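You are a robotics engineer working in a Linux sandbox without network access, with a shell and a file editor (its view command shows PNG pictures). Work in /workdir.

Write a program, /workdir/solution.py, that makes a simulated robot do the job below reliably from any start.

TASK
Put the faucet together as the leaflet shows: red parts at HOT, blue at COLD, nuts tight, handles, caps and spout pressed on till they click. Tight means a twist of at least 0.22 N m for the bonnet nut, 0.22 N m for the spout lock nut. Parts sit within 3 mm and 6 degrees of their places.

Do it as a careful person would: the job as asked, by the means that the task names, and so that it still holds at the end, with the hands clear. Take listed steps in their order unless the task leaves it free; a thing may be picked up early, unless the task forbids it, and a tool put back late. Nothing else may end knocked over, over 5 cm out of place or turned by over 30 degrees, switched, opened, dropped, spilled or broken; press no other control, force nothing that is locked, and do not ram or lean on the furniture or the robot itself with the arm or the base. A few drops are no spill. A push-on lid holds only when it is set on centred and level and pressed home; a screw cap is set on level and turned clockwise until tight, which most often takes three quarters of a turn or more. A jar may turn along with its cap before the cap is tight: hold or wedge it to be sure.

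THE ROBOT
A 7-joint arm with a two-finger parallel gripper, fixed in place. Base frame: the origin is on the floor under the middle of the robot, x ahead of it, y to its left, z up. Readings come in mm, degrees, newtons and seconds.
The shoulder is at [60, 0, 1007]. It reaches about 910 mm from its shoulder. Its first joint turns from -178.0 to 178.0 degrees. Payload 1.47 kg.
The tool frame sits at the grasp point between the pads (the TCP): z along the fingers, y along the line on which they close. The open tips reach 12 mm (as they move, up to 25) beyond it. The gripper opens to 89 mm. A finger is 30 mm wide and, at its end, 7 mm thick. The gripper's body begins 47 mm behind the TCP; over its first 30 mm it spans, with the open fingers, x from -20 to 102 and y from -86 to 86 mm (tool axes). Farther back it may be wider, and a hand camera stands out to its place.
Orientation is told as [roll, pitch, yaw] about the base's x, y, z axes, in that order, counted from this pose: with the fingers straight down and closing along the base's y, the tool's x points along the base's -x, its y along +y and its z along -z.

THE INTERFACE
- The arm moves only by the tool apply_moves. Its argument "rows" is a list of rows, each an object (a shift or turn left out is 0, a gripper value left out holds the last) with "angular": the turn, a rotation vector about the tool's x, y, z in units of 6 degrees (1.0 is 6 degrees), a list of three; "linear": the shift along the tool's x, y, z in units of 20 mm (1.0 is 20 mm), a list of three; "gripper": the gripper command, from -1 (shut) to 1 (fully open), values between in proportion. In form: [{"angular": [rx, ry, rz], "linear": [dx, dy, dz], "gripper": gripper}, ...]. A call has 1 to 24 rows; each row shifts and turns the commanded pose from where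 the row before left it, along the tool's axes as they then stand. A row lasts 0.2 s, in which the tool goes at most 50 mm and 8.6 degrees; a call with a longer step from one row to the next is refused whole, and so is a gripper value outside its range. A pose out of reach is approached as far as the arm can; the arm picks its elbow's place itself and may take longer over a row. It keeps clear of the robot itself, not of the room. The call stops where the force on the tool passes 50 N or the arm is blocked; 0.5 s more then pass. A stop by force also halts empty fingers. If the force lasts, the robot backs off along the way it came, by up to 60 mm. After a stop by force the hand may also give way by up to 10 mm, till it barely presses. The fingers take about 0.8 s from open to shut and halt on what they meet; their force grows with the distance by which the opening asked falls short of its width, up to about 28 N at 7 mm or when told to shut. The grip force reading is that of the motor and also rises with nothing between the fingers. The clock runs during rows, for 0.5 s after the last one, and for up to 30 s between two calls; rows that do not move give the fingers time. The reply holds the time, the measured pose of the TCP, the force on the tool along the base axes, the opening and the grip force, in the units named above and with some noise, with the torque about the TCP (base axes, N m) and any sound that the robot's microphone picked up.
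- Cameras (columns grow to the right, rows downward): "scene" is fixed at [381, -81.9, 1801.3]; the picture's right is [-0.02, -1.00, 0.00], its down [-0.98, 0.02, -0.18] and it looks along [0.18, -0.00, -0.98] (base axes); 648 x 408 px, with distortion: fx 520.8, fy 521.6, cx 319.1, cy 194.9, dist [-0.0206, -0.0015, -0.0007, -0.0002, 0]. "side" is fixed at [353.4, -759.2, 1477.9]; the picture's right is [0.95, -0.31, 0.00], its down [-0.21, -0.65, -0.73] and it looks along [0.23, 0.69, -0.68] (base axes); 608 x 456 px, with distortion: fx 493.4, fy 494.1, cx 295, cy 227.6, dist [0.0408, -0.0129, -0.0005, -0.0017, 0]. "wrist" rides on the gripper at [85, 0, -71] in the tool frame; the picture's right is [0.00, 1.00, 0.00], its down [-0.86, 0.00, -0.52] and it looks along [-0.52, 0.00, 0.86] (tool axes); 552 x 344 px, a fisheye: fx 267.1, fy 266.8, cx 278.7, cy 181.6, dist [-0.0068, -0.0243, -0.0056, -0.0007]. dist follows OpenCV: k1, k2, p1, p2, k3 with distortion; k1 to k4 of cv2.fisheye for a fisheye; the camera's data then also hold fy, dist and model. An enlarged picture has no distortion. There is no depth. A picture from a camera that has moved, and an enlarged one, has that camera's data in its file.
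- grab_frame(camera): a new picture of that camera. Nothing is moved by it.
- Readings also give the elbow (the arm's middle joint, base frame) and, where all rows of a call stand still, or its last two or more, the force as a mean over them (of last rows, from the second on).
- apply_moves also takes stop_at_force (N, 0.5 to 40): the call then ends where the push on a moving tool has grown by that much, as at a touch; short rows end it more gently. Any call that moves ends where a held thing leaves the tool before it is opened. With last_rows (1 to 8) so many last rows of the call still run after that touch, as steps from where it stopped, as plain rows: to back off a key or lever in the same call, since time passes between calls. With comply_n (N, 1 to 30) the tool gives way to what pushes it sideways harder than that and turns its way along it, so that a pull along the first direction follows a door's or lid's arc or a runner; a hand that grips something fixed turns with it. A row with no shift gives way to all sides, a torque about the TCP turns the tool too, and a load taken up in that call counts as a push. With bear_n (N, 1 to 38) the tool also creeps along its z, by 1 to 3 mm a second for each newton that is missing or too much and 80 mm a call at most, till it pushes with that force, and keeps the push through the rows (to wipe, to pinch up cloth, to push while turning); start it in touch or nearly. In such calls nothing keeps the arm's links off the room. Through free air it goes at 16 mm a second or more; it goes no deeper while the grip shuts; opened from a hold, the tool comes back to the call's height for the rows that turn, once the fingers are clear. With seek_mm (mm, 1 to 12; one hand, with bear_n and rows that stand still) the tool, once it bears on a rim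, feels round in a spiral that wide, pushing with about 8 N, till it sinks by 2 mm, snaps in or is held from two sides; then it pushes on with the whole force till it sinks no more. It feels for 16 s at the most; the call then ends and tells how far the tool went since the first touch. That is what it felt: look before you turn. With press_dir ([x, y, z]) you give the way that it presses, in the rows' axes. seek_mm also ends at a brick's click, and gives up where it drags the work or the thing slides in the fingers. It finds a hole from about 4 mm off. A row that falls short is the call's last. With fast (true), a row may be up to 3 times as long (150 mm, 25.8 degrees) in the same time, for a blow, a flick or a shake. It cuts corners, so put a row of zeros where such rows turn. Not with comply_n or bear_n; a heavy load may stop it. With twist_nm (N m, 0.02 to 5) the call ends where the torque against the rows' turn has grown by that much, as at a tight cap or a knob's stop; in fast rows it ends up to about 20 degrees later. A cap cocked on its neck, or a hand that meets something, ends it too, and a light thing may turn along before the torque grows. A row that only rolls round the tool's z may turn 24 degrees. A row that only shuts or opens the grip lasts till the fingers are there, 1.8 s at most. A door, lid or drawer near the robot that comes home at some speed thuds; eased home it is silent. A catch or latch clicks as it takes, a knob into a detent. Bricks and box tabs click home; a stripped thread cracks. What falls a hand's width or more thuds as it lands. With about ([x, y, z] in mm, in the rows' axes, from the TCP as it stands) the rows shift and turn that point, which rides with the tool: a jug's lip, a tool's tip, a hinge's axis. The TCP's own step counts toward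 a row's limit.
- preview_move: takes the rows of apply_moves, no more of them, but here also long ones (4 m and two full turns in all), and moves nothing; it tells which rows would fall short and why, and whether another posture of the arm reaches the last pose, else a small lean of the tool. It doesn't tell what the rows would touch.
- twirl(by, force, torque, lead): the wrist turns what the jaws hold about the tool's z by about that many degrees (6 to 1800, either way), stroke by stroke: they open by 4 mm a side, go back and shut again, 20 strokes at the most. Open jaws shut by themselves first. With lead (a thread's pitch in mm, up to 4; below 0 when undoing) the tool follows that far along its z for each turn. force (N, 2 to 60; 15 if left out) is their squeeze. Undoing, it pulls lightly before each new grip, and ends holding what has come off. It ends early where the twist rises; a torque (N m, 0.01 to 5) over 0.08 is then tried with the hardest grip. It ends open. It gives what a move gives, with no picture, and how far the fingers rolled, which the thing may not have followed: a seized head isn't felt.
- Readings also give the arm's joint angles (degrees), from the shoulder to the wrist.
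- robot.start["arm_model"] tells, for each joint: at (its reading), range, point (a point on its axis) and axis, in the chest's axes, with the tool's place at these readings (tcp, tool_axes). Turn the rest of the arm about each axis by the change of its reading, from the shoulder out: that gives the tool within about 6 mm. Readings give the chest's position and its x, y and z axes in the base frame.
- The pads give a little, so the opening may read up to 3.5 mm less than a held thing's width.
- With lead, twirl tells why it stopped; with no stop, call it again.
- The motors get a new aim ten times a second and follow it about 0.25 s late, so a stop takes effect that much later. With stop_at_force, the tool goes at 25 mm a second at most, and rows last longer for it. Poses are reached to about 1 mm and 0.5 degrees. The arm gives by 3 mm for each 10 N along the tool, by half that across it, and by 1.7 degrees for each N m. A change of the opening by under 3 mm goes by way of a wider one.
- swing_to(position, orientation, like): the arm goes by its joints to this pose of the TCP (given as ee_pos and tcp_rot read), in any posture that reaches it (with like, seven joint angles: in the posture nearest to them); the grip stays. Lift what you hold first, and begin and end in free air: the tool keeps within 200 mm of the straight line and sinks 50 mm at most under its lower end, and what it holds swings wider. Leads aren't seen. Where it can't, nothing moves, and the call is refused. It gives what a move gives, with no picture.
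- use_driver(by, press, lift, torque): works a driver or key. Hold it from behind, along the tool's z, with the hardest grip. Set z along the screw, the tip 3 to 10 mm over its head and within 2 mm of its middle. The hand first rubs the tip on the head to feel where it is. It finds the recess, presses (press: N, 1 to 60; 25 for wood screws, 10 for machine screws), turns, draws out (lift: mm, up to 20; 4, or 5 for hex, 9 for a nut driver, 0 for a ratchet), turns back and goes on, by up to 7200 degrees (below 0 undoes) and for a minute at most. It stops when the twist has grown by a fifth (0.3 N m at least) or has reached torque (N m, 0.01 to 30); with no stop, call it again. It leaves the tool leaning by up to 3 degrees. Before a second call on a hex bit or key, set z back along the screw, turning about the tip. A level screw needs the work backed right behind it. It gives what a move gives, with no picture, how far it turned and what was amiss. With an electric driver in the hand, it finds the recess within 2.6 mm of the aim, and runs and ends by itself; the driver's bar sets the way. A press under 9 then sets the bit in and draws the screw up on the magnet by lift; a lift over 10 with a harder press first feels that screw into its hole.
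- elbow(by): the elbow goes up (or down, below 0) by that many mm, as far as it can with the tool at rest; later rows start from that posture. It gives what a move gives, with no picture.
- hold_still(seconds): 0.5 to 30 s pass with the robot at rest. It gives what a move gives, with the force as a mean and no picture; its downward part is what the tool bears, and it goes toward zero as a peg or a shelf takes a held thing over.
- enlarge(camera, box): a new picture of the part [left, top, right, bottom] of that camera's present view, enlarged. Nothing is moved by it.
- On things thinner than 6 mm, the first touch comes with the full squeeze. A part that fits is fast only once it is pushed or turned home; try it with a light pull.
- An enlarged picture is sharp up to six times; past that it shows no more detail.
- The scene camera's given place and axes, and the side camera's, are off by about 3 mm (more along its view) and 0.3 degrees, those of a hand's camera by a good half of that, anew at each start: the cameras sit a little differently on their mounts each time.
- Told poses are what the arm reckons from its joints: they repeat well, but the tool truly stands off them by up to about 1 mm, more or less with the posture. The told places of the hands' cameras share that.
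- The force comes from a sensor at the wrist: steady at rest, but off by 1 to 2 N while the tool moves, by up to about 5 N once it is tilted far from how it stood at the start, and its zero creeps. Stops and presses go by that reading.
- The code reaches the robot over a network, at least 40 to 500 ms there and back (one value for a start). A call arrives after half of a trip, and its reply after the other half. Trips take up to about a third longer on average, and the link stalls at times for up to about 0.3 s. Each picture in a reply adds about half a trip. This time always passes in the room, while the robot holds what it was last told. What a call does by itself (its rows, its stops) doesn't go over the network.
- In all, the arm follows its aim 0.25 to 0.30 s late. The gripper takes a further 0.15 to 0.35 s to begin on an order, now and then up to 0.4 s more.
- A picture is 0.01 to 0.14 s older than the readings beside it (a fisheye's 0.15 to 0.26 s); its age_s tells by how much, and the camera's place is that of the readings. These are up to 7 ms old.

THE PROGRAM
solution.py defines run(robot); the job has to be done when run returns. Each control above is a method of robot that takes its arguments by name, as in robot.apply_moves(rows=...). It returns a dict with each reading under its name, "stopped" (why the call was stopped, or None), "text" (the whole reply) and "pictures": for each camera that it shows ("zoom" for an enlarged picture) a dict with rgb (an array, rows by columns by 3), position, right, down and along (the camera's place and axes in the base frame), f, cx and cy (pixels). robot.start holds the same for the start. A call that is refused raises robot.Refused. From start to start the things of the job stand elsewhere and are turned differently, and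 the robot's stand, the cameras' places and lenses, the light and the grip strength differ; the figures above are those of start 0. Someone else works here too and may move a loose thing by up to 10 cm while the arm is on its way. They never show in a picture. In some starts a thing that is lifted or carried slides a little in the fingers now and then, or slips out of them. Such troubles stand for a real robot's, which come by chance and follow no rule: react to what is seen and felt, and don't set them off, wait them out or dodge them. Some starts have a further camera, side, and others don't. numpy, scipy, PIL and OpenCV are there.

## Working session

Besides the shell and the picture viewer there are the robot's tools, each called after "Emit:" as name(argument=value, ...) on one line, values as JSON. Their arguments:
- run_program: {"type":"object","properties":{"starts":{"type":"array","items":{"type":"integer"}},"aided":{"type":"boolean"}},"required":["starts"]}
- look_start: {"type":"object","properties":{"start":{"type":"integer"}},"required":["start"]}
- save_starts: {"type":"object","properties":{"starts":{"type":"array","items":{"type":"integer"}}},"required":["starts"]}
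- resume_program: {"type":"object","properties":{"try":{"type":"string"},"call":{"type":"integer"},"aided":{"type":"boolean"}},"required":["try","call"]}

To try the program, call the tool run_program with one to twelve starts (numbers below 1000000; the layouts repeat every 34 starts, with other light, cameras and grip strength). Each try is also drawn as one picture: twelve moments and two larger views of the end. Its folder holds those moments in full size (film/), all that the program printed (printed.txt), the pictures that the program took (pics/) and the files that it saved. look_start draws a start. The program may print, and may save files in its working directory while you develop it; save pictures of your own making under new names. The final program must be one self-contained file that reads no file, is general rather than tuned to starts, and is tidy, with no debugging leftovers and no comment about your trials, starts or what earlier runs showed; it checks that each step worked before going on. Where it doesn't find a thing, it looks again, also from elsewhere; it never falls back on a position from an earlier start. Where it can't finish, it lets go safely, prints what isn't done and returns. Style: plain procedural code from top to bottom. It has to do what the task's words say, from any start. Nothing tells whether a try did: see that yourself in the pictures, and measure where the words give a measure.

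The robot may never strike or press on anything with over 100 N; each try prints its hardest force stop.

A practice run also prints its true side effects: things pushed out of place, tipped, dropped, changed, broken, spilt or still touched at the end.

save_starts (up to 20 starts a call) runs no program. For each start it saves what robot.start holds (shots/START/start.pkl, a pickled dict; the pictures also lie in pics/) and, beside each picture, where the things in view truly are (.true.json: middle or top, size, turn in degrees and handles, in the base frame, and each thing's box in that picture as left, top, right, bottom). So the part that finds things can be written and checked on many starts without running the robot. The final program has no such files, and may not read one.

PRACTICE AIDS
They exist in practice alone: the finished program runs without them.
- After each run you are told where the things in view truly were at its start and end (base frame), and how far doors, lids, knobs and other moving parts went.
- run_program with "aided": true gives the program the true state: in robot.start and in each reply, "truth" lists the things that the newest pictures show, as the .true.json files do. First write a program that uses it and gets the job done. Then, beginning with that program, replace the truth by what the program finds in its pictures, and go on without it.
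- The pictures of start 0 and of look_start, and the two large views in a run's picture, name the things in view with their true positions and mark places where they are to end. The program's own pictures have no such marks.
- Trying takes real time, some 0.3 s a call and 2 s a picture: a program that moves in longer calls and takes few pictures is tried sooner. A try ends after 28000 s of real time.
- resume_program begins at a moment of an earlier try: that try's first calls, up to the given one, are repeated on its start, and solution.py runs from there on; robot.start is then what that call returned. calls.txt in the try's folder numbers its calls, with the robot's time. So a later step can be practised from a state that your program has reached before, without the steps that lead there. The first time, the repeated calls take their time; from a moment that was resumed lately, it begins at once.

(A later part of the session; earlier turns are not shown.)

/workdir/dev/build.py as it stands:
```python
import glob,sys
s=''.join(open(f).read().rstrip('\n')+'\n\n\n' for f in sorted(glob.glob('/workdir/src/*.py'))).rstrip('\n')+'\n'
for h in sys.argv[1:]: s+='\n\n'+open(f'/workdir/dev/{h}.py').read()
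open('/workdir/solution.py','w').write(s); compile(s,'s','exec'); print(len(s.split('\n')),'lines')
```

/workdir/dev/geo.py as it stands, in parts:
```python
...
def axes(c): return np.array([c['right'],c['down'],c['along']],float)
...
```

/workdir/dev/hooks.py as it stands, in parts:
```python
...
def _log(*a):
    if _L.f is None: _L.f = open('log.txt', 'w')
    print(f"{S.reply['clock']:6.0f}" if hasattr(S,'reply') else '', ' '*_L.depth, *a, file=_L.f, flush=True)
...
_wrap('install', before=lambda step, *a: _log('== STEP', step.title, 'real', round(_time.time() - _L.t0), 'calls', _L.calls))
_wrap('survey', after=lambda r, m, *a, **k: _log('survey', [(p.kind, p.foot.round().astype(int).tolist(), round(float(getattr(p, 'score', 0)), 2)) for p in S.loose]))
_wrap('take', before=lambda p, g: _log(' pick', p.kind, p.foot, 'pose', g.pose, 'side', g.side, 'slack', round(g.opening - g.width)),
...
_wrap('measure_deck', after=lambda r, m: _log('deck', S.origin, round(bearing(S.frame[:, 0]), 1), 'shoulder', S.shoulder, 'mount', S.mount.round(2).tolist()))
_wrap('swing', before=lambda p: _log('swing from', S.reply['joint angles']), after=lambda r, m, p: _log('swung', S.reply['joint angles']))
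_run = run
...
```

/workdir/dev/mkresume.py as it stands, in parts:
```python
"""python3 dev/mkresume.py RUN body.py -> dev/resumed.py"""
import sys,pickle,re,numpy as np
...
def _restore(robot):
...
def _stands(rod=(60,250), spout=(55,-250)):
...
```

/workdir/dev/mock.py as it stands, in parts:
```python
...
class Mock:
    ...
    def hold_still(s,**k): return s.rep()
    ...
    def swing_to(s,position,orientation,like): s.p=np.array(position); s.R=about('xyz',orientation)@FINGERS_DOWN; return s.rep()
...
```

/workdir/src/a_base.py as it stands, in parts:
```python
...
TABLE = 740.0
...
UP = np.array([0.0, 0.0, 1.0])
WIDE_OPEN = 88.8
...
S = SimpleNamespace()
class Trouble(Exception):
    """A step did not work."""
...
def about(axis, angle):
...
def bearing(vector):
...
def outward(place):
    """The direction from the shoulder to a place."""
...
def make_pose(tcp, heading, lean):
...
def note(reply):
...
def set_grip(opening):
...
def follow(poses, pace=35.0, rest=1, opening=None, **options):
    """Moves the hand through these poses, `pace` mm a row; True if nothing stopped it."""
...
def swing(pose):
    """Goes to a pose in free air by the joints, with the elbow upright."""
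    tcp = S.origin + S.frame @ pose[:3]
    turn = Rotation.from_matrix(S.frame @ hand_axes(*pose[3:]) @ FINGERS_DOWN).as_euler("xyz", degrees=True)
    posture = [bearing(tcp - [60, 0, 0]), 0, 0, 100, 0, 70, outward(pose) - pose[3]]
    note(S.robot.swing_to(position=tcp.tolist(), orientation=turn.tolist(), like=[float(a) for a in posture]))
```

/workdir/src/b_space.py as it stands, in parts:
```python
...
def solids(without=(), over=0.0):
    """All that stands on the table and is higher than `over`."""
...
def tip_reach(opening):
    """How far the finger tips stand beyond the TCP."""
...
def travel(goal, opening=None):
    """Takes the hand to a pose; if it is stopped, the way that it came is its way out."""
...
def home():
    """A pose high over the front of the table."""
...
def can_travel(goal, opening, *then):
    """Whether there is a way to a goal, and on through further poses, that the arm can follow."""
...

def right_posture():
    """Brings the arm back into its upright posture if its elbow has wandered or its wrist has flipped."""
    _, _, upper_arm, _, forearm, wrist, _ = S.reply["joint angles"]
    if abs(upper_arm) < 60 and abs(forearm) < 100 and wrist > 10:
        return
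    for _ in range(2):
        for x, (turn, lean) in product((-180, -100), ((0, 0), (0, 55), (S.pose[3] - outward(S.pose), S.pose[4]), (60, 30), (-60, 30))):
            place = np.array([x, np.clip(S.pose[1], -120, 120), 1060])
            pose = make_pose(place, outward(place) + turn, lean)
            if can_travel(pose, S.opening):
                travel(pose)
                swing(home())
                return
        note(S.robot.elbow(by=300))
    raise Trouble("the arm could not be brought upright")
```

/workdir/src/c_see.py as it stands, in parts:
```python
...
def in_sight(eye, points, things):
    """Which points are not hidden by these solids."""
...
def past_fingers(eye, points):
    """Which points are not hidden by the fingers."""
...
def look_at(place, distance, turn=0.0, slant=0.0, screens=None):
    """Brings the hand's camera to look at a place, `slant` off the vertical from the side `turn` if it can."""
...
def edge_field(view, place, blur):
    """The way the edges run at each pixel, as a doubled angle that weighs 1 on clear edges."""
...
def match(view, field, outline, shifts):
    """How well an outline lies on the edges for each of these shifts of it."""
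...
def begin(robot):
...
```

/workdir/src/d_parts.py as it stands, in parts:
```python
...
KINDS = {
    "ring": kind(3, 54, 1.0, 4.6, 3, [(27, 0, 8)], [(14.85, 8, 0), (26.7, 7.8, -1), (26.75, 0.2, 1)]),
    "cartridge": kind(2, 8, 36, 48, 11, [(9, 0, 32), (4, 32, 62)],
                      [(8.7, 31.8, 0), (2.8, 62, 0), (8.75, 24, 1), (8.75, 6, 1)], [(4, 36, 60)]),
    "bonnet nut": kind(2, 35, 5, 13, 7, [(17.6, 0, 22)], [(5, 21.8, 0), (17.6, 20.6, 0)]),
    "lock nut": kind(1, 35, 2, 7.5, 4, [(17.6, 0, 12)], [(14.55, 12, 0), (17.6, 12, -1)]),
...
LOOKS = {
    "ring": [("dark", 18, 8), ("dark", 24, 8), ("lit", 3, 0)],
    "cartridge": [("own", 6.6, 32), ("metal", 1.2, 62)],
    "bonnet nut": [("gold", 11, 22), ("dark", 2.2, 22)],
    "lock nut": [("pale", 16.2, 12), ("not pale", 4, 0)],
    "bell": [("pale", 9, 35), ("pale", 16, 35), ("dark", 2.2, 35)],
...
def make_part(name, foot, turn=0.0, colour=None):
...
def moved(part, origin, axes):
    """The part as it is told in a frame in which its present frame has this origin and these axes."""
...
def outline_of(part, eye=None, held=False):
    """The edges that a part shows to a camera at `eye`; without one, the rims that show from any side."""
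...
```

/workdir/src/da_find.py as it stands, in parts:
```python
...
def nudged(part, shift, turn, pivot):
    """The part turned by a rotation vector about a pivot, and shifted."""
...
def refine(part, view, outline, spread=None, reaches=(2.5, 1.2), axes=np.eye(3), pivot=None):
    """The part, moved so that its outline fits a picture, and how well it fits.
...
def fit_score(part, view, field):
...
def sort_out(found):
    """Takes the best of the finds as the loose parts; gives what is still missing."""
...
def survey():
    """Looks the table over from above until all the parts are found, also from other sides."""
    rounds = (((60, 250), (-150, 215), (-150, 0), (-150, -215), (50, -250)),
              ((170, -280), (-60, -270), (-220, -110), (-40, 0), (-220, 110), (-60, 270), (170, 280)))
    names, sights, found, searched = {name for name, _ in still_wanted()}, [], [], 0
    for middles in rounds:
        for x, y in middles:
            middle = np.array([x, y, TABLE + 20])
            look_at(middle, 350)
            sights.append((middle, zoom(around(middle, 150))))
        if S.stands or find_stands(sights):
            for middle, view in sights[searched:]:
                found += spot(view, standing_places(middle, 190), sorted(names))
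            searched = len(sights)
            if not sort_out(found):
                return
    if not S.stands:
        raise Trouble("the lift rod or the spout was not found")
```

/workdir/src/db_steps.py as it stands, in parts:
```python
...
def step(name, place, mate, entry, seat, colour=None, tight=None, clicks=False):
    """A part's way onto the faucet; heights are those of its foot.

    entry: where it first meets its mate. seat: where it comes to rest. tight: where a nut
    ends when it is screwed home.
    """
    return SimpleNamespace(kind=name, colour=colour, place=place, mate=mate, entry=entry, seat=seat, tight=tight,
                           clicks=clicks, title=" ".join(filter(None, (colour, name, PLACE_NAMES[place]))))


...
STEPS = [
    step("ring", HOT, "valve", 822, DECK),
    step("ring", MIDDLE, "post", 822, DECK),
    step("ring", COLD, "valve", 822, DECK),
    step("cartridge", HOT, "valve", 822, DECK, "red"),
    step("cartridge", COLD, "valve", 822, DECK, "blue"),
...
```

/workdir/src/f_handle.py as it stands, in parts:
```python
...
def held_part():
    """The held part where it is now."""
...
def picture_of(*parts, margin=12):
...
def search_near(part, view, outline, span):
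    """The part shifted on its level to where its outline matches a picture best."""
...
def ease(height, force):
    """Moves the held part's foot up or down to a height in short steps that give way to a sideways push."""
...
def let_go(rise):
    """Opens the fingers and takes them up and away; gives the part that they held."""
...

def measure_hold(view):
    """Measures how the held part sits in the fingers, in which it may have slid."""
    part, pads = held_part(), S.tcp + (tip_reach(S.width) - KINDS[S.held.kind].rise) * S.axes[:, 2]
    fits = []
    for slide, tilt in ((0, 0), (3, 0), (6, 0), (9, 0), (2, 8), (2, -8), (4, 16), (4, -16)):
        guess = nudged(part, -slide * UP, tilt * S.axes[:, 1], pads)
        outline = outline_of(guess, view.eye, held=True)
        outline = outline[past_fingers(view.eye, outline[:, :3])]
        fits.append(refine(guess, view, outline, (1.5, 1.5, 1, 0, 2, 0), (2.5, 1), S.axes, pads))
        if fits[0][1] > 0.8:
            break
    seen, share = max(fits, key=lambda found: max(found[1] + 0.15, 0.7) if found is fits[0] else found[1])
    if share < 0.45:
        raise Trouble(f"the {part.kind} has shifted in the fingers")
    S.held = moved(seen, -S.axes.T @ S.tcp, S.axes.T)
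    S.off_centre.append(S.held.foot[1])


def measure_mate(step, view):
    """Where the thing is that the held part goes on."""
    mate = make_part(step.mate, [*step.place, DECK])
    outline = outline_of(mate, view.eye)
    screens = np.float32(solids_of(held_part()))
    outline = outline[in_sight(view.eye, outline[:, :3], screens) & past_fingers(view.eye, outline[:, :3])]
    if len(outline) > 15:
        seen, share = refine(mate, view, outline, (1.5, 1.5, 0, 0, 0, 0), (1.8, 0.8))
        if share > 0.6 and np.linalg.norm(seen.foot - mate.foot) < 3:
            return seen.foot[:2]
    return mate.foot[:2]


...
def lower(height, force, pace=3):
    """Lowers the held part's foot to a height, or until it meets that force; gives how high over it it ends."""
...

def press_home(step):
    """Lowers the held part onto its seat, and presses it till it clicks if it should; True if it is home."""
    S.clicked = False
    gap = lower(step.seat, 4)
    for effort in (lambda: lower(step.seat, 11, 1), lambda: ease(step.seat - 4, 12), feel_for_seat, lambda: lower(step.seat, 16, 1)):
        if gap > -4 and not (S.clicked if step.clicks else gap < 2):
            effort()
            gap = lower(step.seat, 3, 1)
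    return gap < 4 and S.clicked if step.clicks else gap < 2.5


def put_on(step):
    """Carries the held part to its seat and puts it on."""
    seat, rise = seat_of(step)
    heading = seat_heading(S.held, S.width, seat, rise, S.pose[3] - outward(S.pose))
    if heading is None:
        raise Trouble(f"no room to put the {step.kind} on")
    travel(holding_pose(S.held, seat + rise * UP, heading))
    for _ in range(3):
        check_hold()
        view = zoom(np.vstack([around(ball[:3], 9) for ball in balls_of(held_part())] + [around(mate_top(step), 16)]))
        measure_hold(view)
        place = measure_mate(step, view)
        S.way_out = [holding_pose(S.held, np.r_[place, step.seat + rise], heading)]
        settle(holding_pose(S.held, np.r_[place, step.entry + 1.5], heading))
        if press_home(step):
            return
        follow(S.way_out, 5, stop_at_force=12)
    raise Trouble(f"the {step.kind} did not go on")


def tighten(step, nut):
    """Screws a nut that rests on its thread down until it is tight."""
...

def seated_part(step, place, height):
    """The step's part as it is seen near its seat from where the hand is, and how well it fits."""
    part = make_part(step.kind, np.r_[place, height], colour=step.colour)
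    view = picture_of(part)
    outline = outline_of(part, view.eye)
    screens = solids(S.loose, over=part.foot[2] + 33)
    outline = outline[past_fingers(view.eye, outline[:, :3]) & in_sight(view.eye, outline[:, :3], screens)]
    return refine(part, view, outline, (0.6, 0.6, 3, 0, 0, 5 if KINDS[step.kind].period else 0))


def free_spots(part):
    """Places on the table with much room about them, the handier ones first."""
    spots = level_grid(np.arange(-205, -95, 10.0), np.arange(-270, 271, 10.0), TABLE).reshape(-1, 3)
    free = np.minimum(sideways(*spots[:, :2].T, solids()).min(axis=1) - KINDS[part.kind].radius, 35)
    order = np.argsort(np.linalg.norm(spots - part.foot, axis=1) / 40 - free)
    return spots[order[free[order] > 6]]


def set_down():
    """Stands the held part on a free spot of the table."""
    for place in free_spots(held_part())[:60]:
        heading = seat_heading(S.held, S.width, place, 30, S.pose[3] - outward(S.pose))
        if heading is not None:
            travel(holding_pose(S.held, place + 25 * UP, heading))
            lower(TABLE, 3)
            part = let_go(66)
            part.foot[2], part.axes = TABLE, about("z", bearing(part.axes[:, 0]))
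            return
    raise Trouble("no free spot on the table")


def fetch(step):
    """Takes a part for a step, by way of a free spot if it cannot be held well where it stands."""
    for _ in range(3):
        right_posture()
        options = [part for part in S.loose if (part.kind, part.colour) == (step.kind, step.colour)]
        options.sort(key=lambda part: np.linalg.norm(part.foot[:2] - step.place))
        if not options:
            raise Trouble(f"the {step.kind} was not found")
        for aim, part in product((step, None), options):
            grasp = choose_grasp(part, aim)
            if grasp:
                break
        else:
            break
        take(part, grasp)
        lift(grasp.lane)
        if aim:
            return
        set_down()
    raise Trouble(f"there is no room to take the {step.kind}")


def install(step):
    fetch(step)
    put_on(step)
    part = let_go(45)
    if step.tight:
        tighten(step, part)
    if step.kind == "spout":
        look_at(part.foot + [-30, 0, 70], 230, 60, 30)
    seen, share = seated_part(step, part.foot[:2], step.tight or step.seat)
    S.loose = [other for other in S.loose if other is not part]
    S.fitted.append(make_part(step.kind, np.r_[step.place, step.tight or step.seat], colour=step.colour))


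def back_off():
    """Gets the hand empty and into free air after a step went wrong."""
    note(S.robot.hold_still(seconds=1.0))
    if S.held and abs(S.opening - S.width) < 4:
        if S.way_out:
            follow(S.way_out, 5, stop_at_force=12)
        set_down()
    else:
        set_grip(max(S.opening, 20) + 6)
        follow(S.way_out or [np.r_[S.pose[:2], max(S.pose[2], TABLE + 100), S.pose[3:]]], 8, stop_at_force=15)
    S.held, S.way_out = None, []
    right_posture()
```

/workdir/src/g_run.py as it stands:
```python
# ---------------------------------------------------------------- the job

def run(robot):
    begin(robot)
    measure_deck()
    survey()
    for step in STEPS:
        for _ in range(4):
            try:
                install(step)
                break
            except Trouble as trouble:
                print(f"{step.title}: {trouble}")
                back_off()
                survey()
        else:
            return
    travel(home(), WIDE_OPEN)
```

```bash
cd /workdir; python3 - <<'E'
def sub(f,a,b):
    s=open(f).read(); assert s.count(a)==1,(f,a); open(f,'w').write(s.replace(a,b))
def cut(f,a,b,new):
    s=open(f).read(); i=s.index(a); j=s.index(b,i) if b else len(s); open(f,'w').write(s[:i]+new+s[j:])
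F='src/f_handle.py'
cut(F,'def measure_hold','def measure_mate','''def measure_hold(view):
    """Measures how the held part sits in the fingers, in which it may have slid or tilted."""
    part, pads = held_part(), S.tcp + (tip_reach(S.width) - KINDS[S.held.kind].rise) * S.axes[:, 2]

    def showing(guess):
        outline = outline_of(guess, view.eye, held=True)
        return outline[past_fingers(view.eye, outline[:, :3])]

    def fitted(guess):
        return refine(guess, view, showing(guess), (1.5, 1.5, 1, 0.5, 2, 0), (2.5, 1), S.axes, pads)

    seen, share = fitted(part)
    if share < 0.8:
        field, notch = edge_field(view, pads, 0.8), min(150 / np.linalg.norm(part.foot - pads), 4)
        guesses = [nudged(part, -slide * UP, tilt * S.axes[:, 1], pads)
                   for slide in range(-4, 11, 2) for tilt in np.arange(-20, 20.1, notch)]
        guesses.sort(key=lambda guess: -match(view, field, showing(guess), np.zeros((1, 3)))[0])
        other = max(map(fitted, guesses[:4]), key=lambda found: found[1])
        if other[1] > max(share + 0.15, 0.65):
            seen, share = other
    if share < 0.45:
        raise Trouble(f"the {part.kind} has shifted in the fingers")
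    S.held = moved(seen, -S.axes.T @ S.tcp, S.axes.T)
    S.off_centre.append(S.held.foot[1])


''')
cut(F,'def press_home','def put_on','''def press_home(step):
    """Lowers the held part onto its seat, and presses it till it clicks if it should; True if it is home."""
    S.clicked = False
    gap = lower(step.seat, 4)
    if step.kind == "rod" and gap > step.entry - step.seat - 6:
        return False
    for effort in (lambda: lower(step.seat, 11, 1), lambda: ease(step.seat - 4, 12), feel_for_seat, lambda: lower(step.seat, 16, 1)):
        if gap > -4 and not (S.clicked if step.clicks else gap < 2):
            effort()
            gap = lower(step.seat, 3, 1)
    return S.clicked if step.clicks else gap < 2.5


''')
cut(F,'def seated_part','def free_spots','''def seen_on_mate(step, heights):
    """The step's part, if it is seen from where the hand is to sit on its mate at one of these heights."""
    options = [make_part(step.kind, np.r_[step.place, height], colour=step.colour) for height in heights]
    view, screens = picture_of(options[0], options[-1]), solids(S.loose, over=min(heights) + 33)
    field = edge_field(view, options[0].foot, 0.8)
    part = max(options, key=lambda option: fit_score(option, view, field))
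    outline = outline_of(part, view.eye)
    outline = outline[past_fingers(view.eye, outline[:, :3]) & in_sight(view.eye, outline[:, :3], screens)]
    if len(outline) < 15:
        return None
    part, outline = search_near(part, view, outline, 4 if step.kind == "rod" else 0)
    part, share = refine(part, view, outline, (0.6, 0.6, 3, 0, 0, 5 if KINDS[step.kind].period else 0))
    return part if share > 0.55 else None


def look_on_mate(step):
    """The step's part if it sits on its mate at any height, looked for from several sides."""
    for turn in (60, -60, 0):
        look_at(np.r_[step.place, step.end + KINDS[step.kind].drums[-1][2] * 0.8], 220, turn, 30)
        part = seen_on_mate(step, np.arange(step.end, step.entry + 3, 2.0))
        if part:
            return part
    return None


def is_home(step, part):
    return part is not None and abs(part.foot[2] - step.end) < 3


''')
cut(F,'def install',None,'''def install(step):
    """Does a step of the leaflet, going on from wherever its part is."""
    part = next((part for part in S.loose if part.kind == step.kind and part.foot[2] > step.end - 4
                 and np.hypot(*(part.foot[:2] - step.place)) < 5), None)
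    if not S.held and not (part and (step.tight or (is_home(step, part) and (S.secured or not step.clicks)))):
        fetch(step, part)
    if S.held:
        put_on(step)
        S.secured = True
        part = let_go(45)
    if step.tight:
        tighten(step, part)
    if not (is_home(step, step.kind != "spout" and seen_on_mate(step, [step.end]) or look_on_mate(step))):
        raise Trouble(f"the {step.kind} is not seen in its place")
    S.loose = [other for other in S.loose if other is not part]
    S.fitted.append(make_part(step.kind, np.r_[step.place, step.end], colour=step.colour))


def back_off():
    """Gets the hand into free air after a step went wrong, and empty unless it holds the rod or the spout."""
    note(S.robot.hold_still(seconds=1.0))
    if S.held and abs(S.opening - S.width) < 4:
        if S.way_out:
            follow(S.way_out, 5, stop_at_force=12)
        S.way_out = []
        if S.held.kind not in LOOKS:
            return
        set_down()
    else:
        set_grip(max(S.opening, 20) + 6)
        follow(S.way_out or [np.r_[S.pose[:2], max(S.pose[2], TABLE + 100), S.pose[3:]]], 8, stop_at_force=15)
    S.held, S.way_out = None, []
    right_posture()


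def take_stock(step):
    """Finds the loose parts anew, and the step's part if it has stayed on its mate."""
    if not S.held:
        if (step.kind, step.colour) in survey() or step.kind not in LOOKS:
            part = look_on_mate(step)
            if part:
                S.loose = [other for other in S.loose if other.kind in LOOKS or other.kind != step.kind] + [part]
''')
sub(F,'def fetch(step):\n    """Takes a part for a step, by way of a free spot if it cannot be held well where it stands."""','def fetch(step, chosen):\n    """Takes a part for a step, or the chosen one, by way of a free spot if it cannot be held well where it stands."""')
sub(F,'''        options.sort(key=lambda part: np.linalg.norm(part.foot[:2] - step.place))
''','''        options = [chosen] if chosen else sorted(options, key=lambda part: np.linalg.norm(part.foot[:2] - step.place))
''')
sub(F,'''        set_down()
    raise Trouble(f"there is no room to take''','''        chosen = set_down()
    raise Trouble(f"there is no room to take''')
sub(F,'''about("z", bearing(part.axes[:, 0]))
            return
''','''about("z", bearing(part.axes[:, 0]))
            return part
''')
sub('src/db_steps.py','clicks=clicks, title','end=tight or seat, clicks=clicks, title')
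sub('src/da_find.py','''            if not sort_out(found):
                return
    if not S.stands:
        raise Trouble("the lift rod or the spout was not found")
''','''            missing = sort_out(found)
            if not missing:
                break
    if not S.stands:
        raise Trouble("the lift rod or the spout was not found")
    return missing
''')
sub('src/da_find.py','until all the parts are found, also from other sides."""','until all the parts are found, also from other sides; gives what is missing."""')
sub('src/a_base.py','''with the elbow upright."""''','''with the elbow upright; False if there is no way."""''')
sub('src/a_base.py','''    note(S.robot.swing_to(position=tcp.tolist(), orientation=turn.tolist(), like=[float(a) for a in posture]))
''','''    try:
        note(S.robot.swing_to(position=tcp.tolist(), orientation=turn.tolist(), like=[float(a) for a in posture]))
    except S.robot.Refused:
        return False
    return True
''')
cut('src/b_space.py','def right_posture',None,'''def upright():
    _, _, upper_arm, _, forearm, wrist, _ = S.reply["joint angles"]
    return abs(upper_arm) < 60 and abs(forearm) < 100 and wrist > 10


def right_posture():
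    """Brings the arm back into its upright posture if its elbow has wandered or its wrist has flipped."""
    if upright():
        return
    for _ in range(2):
        for x, (turn, lean) in product((-180, -100), ((0, 0), (0, 55), (S.pose[3] - outward(S.pose), S.pose[4]), (60, 30), (-60, 30))):
            place = np.array([x, np.clip(S.pose[1], -120, 120), 1060])
            pose = make_pose(place, outward(place) + turn, lean)
            if can_travel(pose, S.opening):
                travel(pose)
                if swing(home()) or (swing(pose) and swing(home())):
                    return
        note(S.robot.elbow(by=300))
    raise Trouble("the arm could not be brought upright")
''')
open('src/g_run.py','w').write('''# ---------------------------------------------------------------- the job

def persist(title, action, recover, tries):
    """Does an action, recovering and trying again where it goes wrong; True if it worked."""
    for tried in range(tries):
        try:
            if tried:
                recover()
            action()
            return True
        except (Trouble, S.robot.Refused) as trouble:
            print(f"{title}: {trouble}")
    return False


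def leave():
    """Lets go of what the hand holds, on something that bears it, and takes the hand clear."""
    if S.held or S.way_out:
        back_off()
    if S.held:
        set_down()
    right_posture()
    travel(home(), WIDE_OPEN)


def run(robot):
    begin(robot)
    if persist("finding the deck", measure_deck, lambda: None, 3) and persist("finding the parts", survey, back_off, 2):
        for step in STEPS:
            S.secured = False
            if not persist(step.title, lambda: install(step), lambda: (back_off(), take_stock(step)), 6):
                break
        persist("taking the hand clear", leave, back_off, 3)
    left = [step.title for step in STEPS[len(S.fitted):]]
    print("Not done: " + "; ".join(left) if left else "The faucet is put together.")
''')
sub('dev/hooks.py',"for p in S.loose]))","for p in S.loose], 'missing', r))")
sub('dev/hooks.py',"lambda r, m, p: _log('swung', S.reply['joint angles'])","lambda r, m, p: _log('swung', r, S.reply['joint angles'])")
E
cat > /tmp/b.py <<'E'
def _run(robot):
    _restore(robot); _stands()
    S.loose = [make_part('bell', [x, y, 775]) for x in range(-230, -60, 40) for y in range(-300, 300, 40)]
    _log(S.reply['joint angles'], S.pose); right_posture(); _log(S.reply['joint angles'], S.pose)
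E
python3 dev/mkresume.py 026_start5 /tmp/b.py; python3 dev/build.py hooks resumed; cat runs/029_start5/calls.txt | tail -8; cat runs/029_start5/log.txt | cut -c1-200 | head
```

```text
1498 lines
113 250.1 s apply_moves
114 251.7 s apply_moves
115 253.3 s hold_still
116 254.5 s hold_still
117 254.7 s grab_frame
118 255.1 s preview_move
119 255.3 s preview_move
120 258.7 s apply_moves
   259  swing from [13.8, -7.8, 6.4, 118.0, -157.9, -15.8, 155.8]
   259  !! swing Refused it found no way there; nothing moved | pose [-180.   -40.8 1061.1  -18.7   55.2] open 63.3
   259  CRASH Traceback (most recent call last):
  File "solution.py", line 1399, in run
    try: _run(robot)
         ~~~~^^^^^^^
  File "solution.py", line 1455, in _run
    right_posture(); _known()
    ~~~~~~~~~~~~~^^
  File "solution.py", line 338, in right_posture
```

Emit:
resume_program(try="026_start5", call=115)

```text
start 5: the program ran to its end; ended at 263 s after 6 calls; force stops 0; side effects: none; picture: runs/030_start5/film.png
truly, at the start (base frame, mm): base ring middle [342.0, 509.0, 744.0], turned -179.0 degrees; base ring middle [442.0, 315.0, 744.0], turned 32.0 degrees; base ring middle [677.0, 80.0, 744.0], turned -40.0 degrees; red cartridge middle [521.0, 557.0, 771.0], turned -154.0 degrees; tall trim bell middle [300.0, 422.0, 757.0], turned -48.0 degrees; blue cartridge middle [339.0, 375.0, 771.0], turned 42.0 degrees; tall trim bell middle [709.0, 169.0, 757.0], turned 149.0 degrees; low spout collar middle [603.0, 263.0, 751.0], turned -9.0 degrees; lift rod middle [491.0, 605.0, 805.0], turned -45.0 degrees; bonnet nut middle [346.0, 317.0, 751.0], turned 143.0 degrees; cross handle middle [456.0, 461.0, 753.0], turned 161.0 degrees; red index cap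 middle [527.0, 394.0, 747.0], turned -30.0 degrees; bonnet nut middle [534.0, 162.0, 751.0], turned 133.0 degrees; cross handle middle [605.0, 126.0, 753.0], turned 18.0 degrees; blue index cap middle [480.0, 267.0, 747.0], turned 142.0 degrees; spout lock nut middle [544.0, 318.0, 746.0], turned 80.0 degrees
truly, at the end (base frame, mm): base ring middle [342.0, 509.0, 744.0], turned -179.0 degrees; base ring middle [442.0, 315.0, 744.0], turned 32.0 degrees; base ring middle [677.0, 80.0, 744.0], turned -40.0 degrees; red cartridge middle [521.0, 557.0, 771.0], turned -154.0 degrees; tall trim bell middle [473.0, 392.0, 763.0], turned 6.0 degrees; blue cartridge middle [638.0, 221.0, 749.0], turned 168.0 degrees; tall trim bell middle [686.0, 142.0, 757.0], turned -74.0 degrees; low spout collar middle [343.0, 422.0, 751.0], turned -96.0 degrees; lift rod middle [491.0, 605.0, 805.0], turned -45.0 degrees; bonnet nut middle [463.0, 429.0, 751.0], turned -76.0 degrees; cross handle middle [561.0, 264.0, 753.0], turned -59.0 degrees; red index cap middle [527.0, 394.0, 747.0], turned -30.0 degrees; bonnet nut middle [512.0, 233.0, 751.0], turned 55.0 degrees; cross handle middle [651.0, 185.0, 753.0], turned 52.0 degrees; blue index cap middle [480.0, 267.0, 747.0], turned 142.0 degrees; spout lock nut middle [516.0, 331.0, 746.0], turned 75.0 degrees
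```

```bash
cd /workdir; cut -c1-200 runs/030*/log.txt
```

```text
   254  [33.6, 57.3, -44.4, 88.0, -78.7, -86.4, 50.5] [-114.   -41.1  895.9   38.    59.8]
   259  swing from [13.8, -7.8, 6.4, 118.0, -157.9, -15.8, 155.8]
   263  swung True [34.4, 6.2, -4.2, 92.5, 0.4, 81.3, -4.0]
   263  [34.4, 6.2, -4.2, 92.5, 0.4, 81.3, -4.0] [-179.8    0.6 1070.3  -11.1    0. ]
   263  END real 8 calls 4 fitted 0
```

```bash
cd /workdir; python3 dev/build.py hooks
```

```text
1480 lines
```

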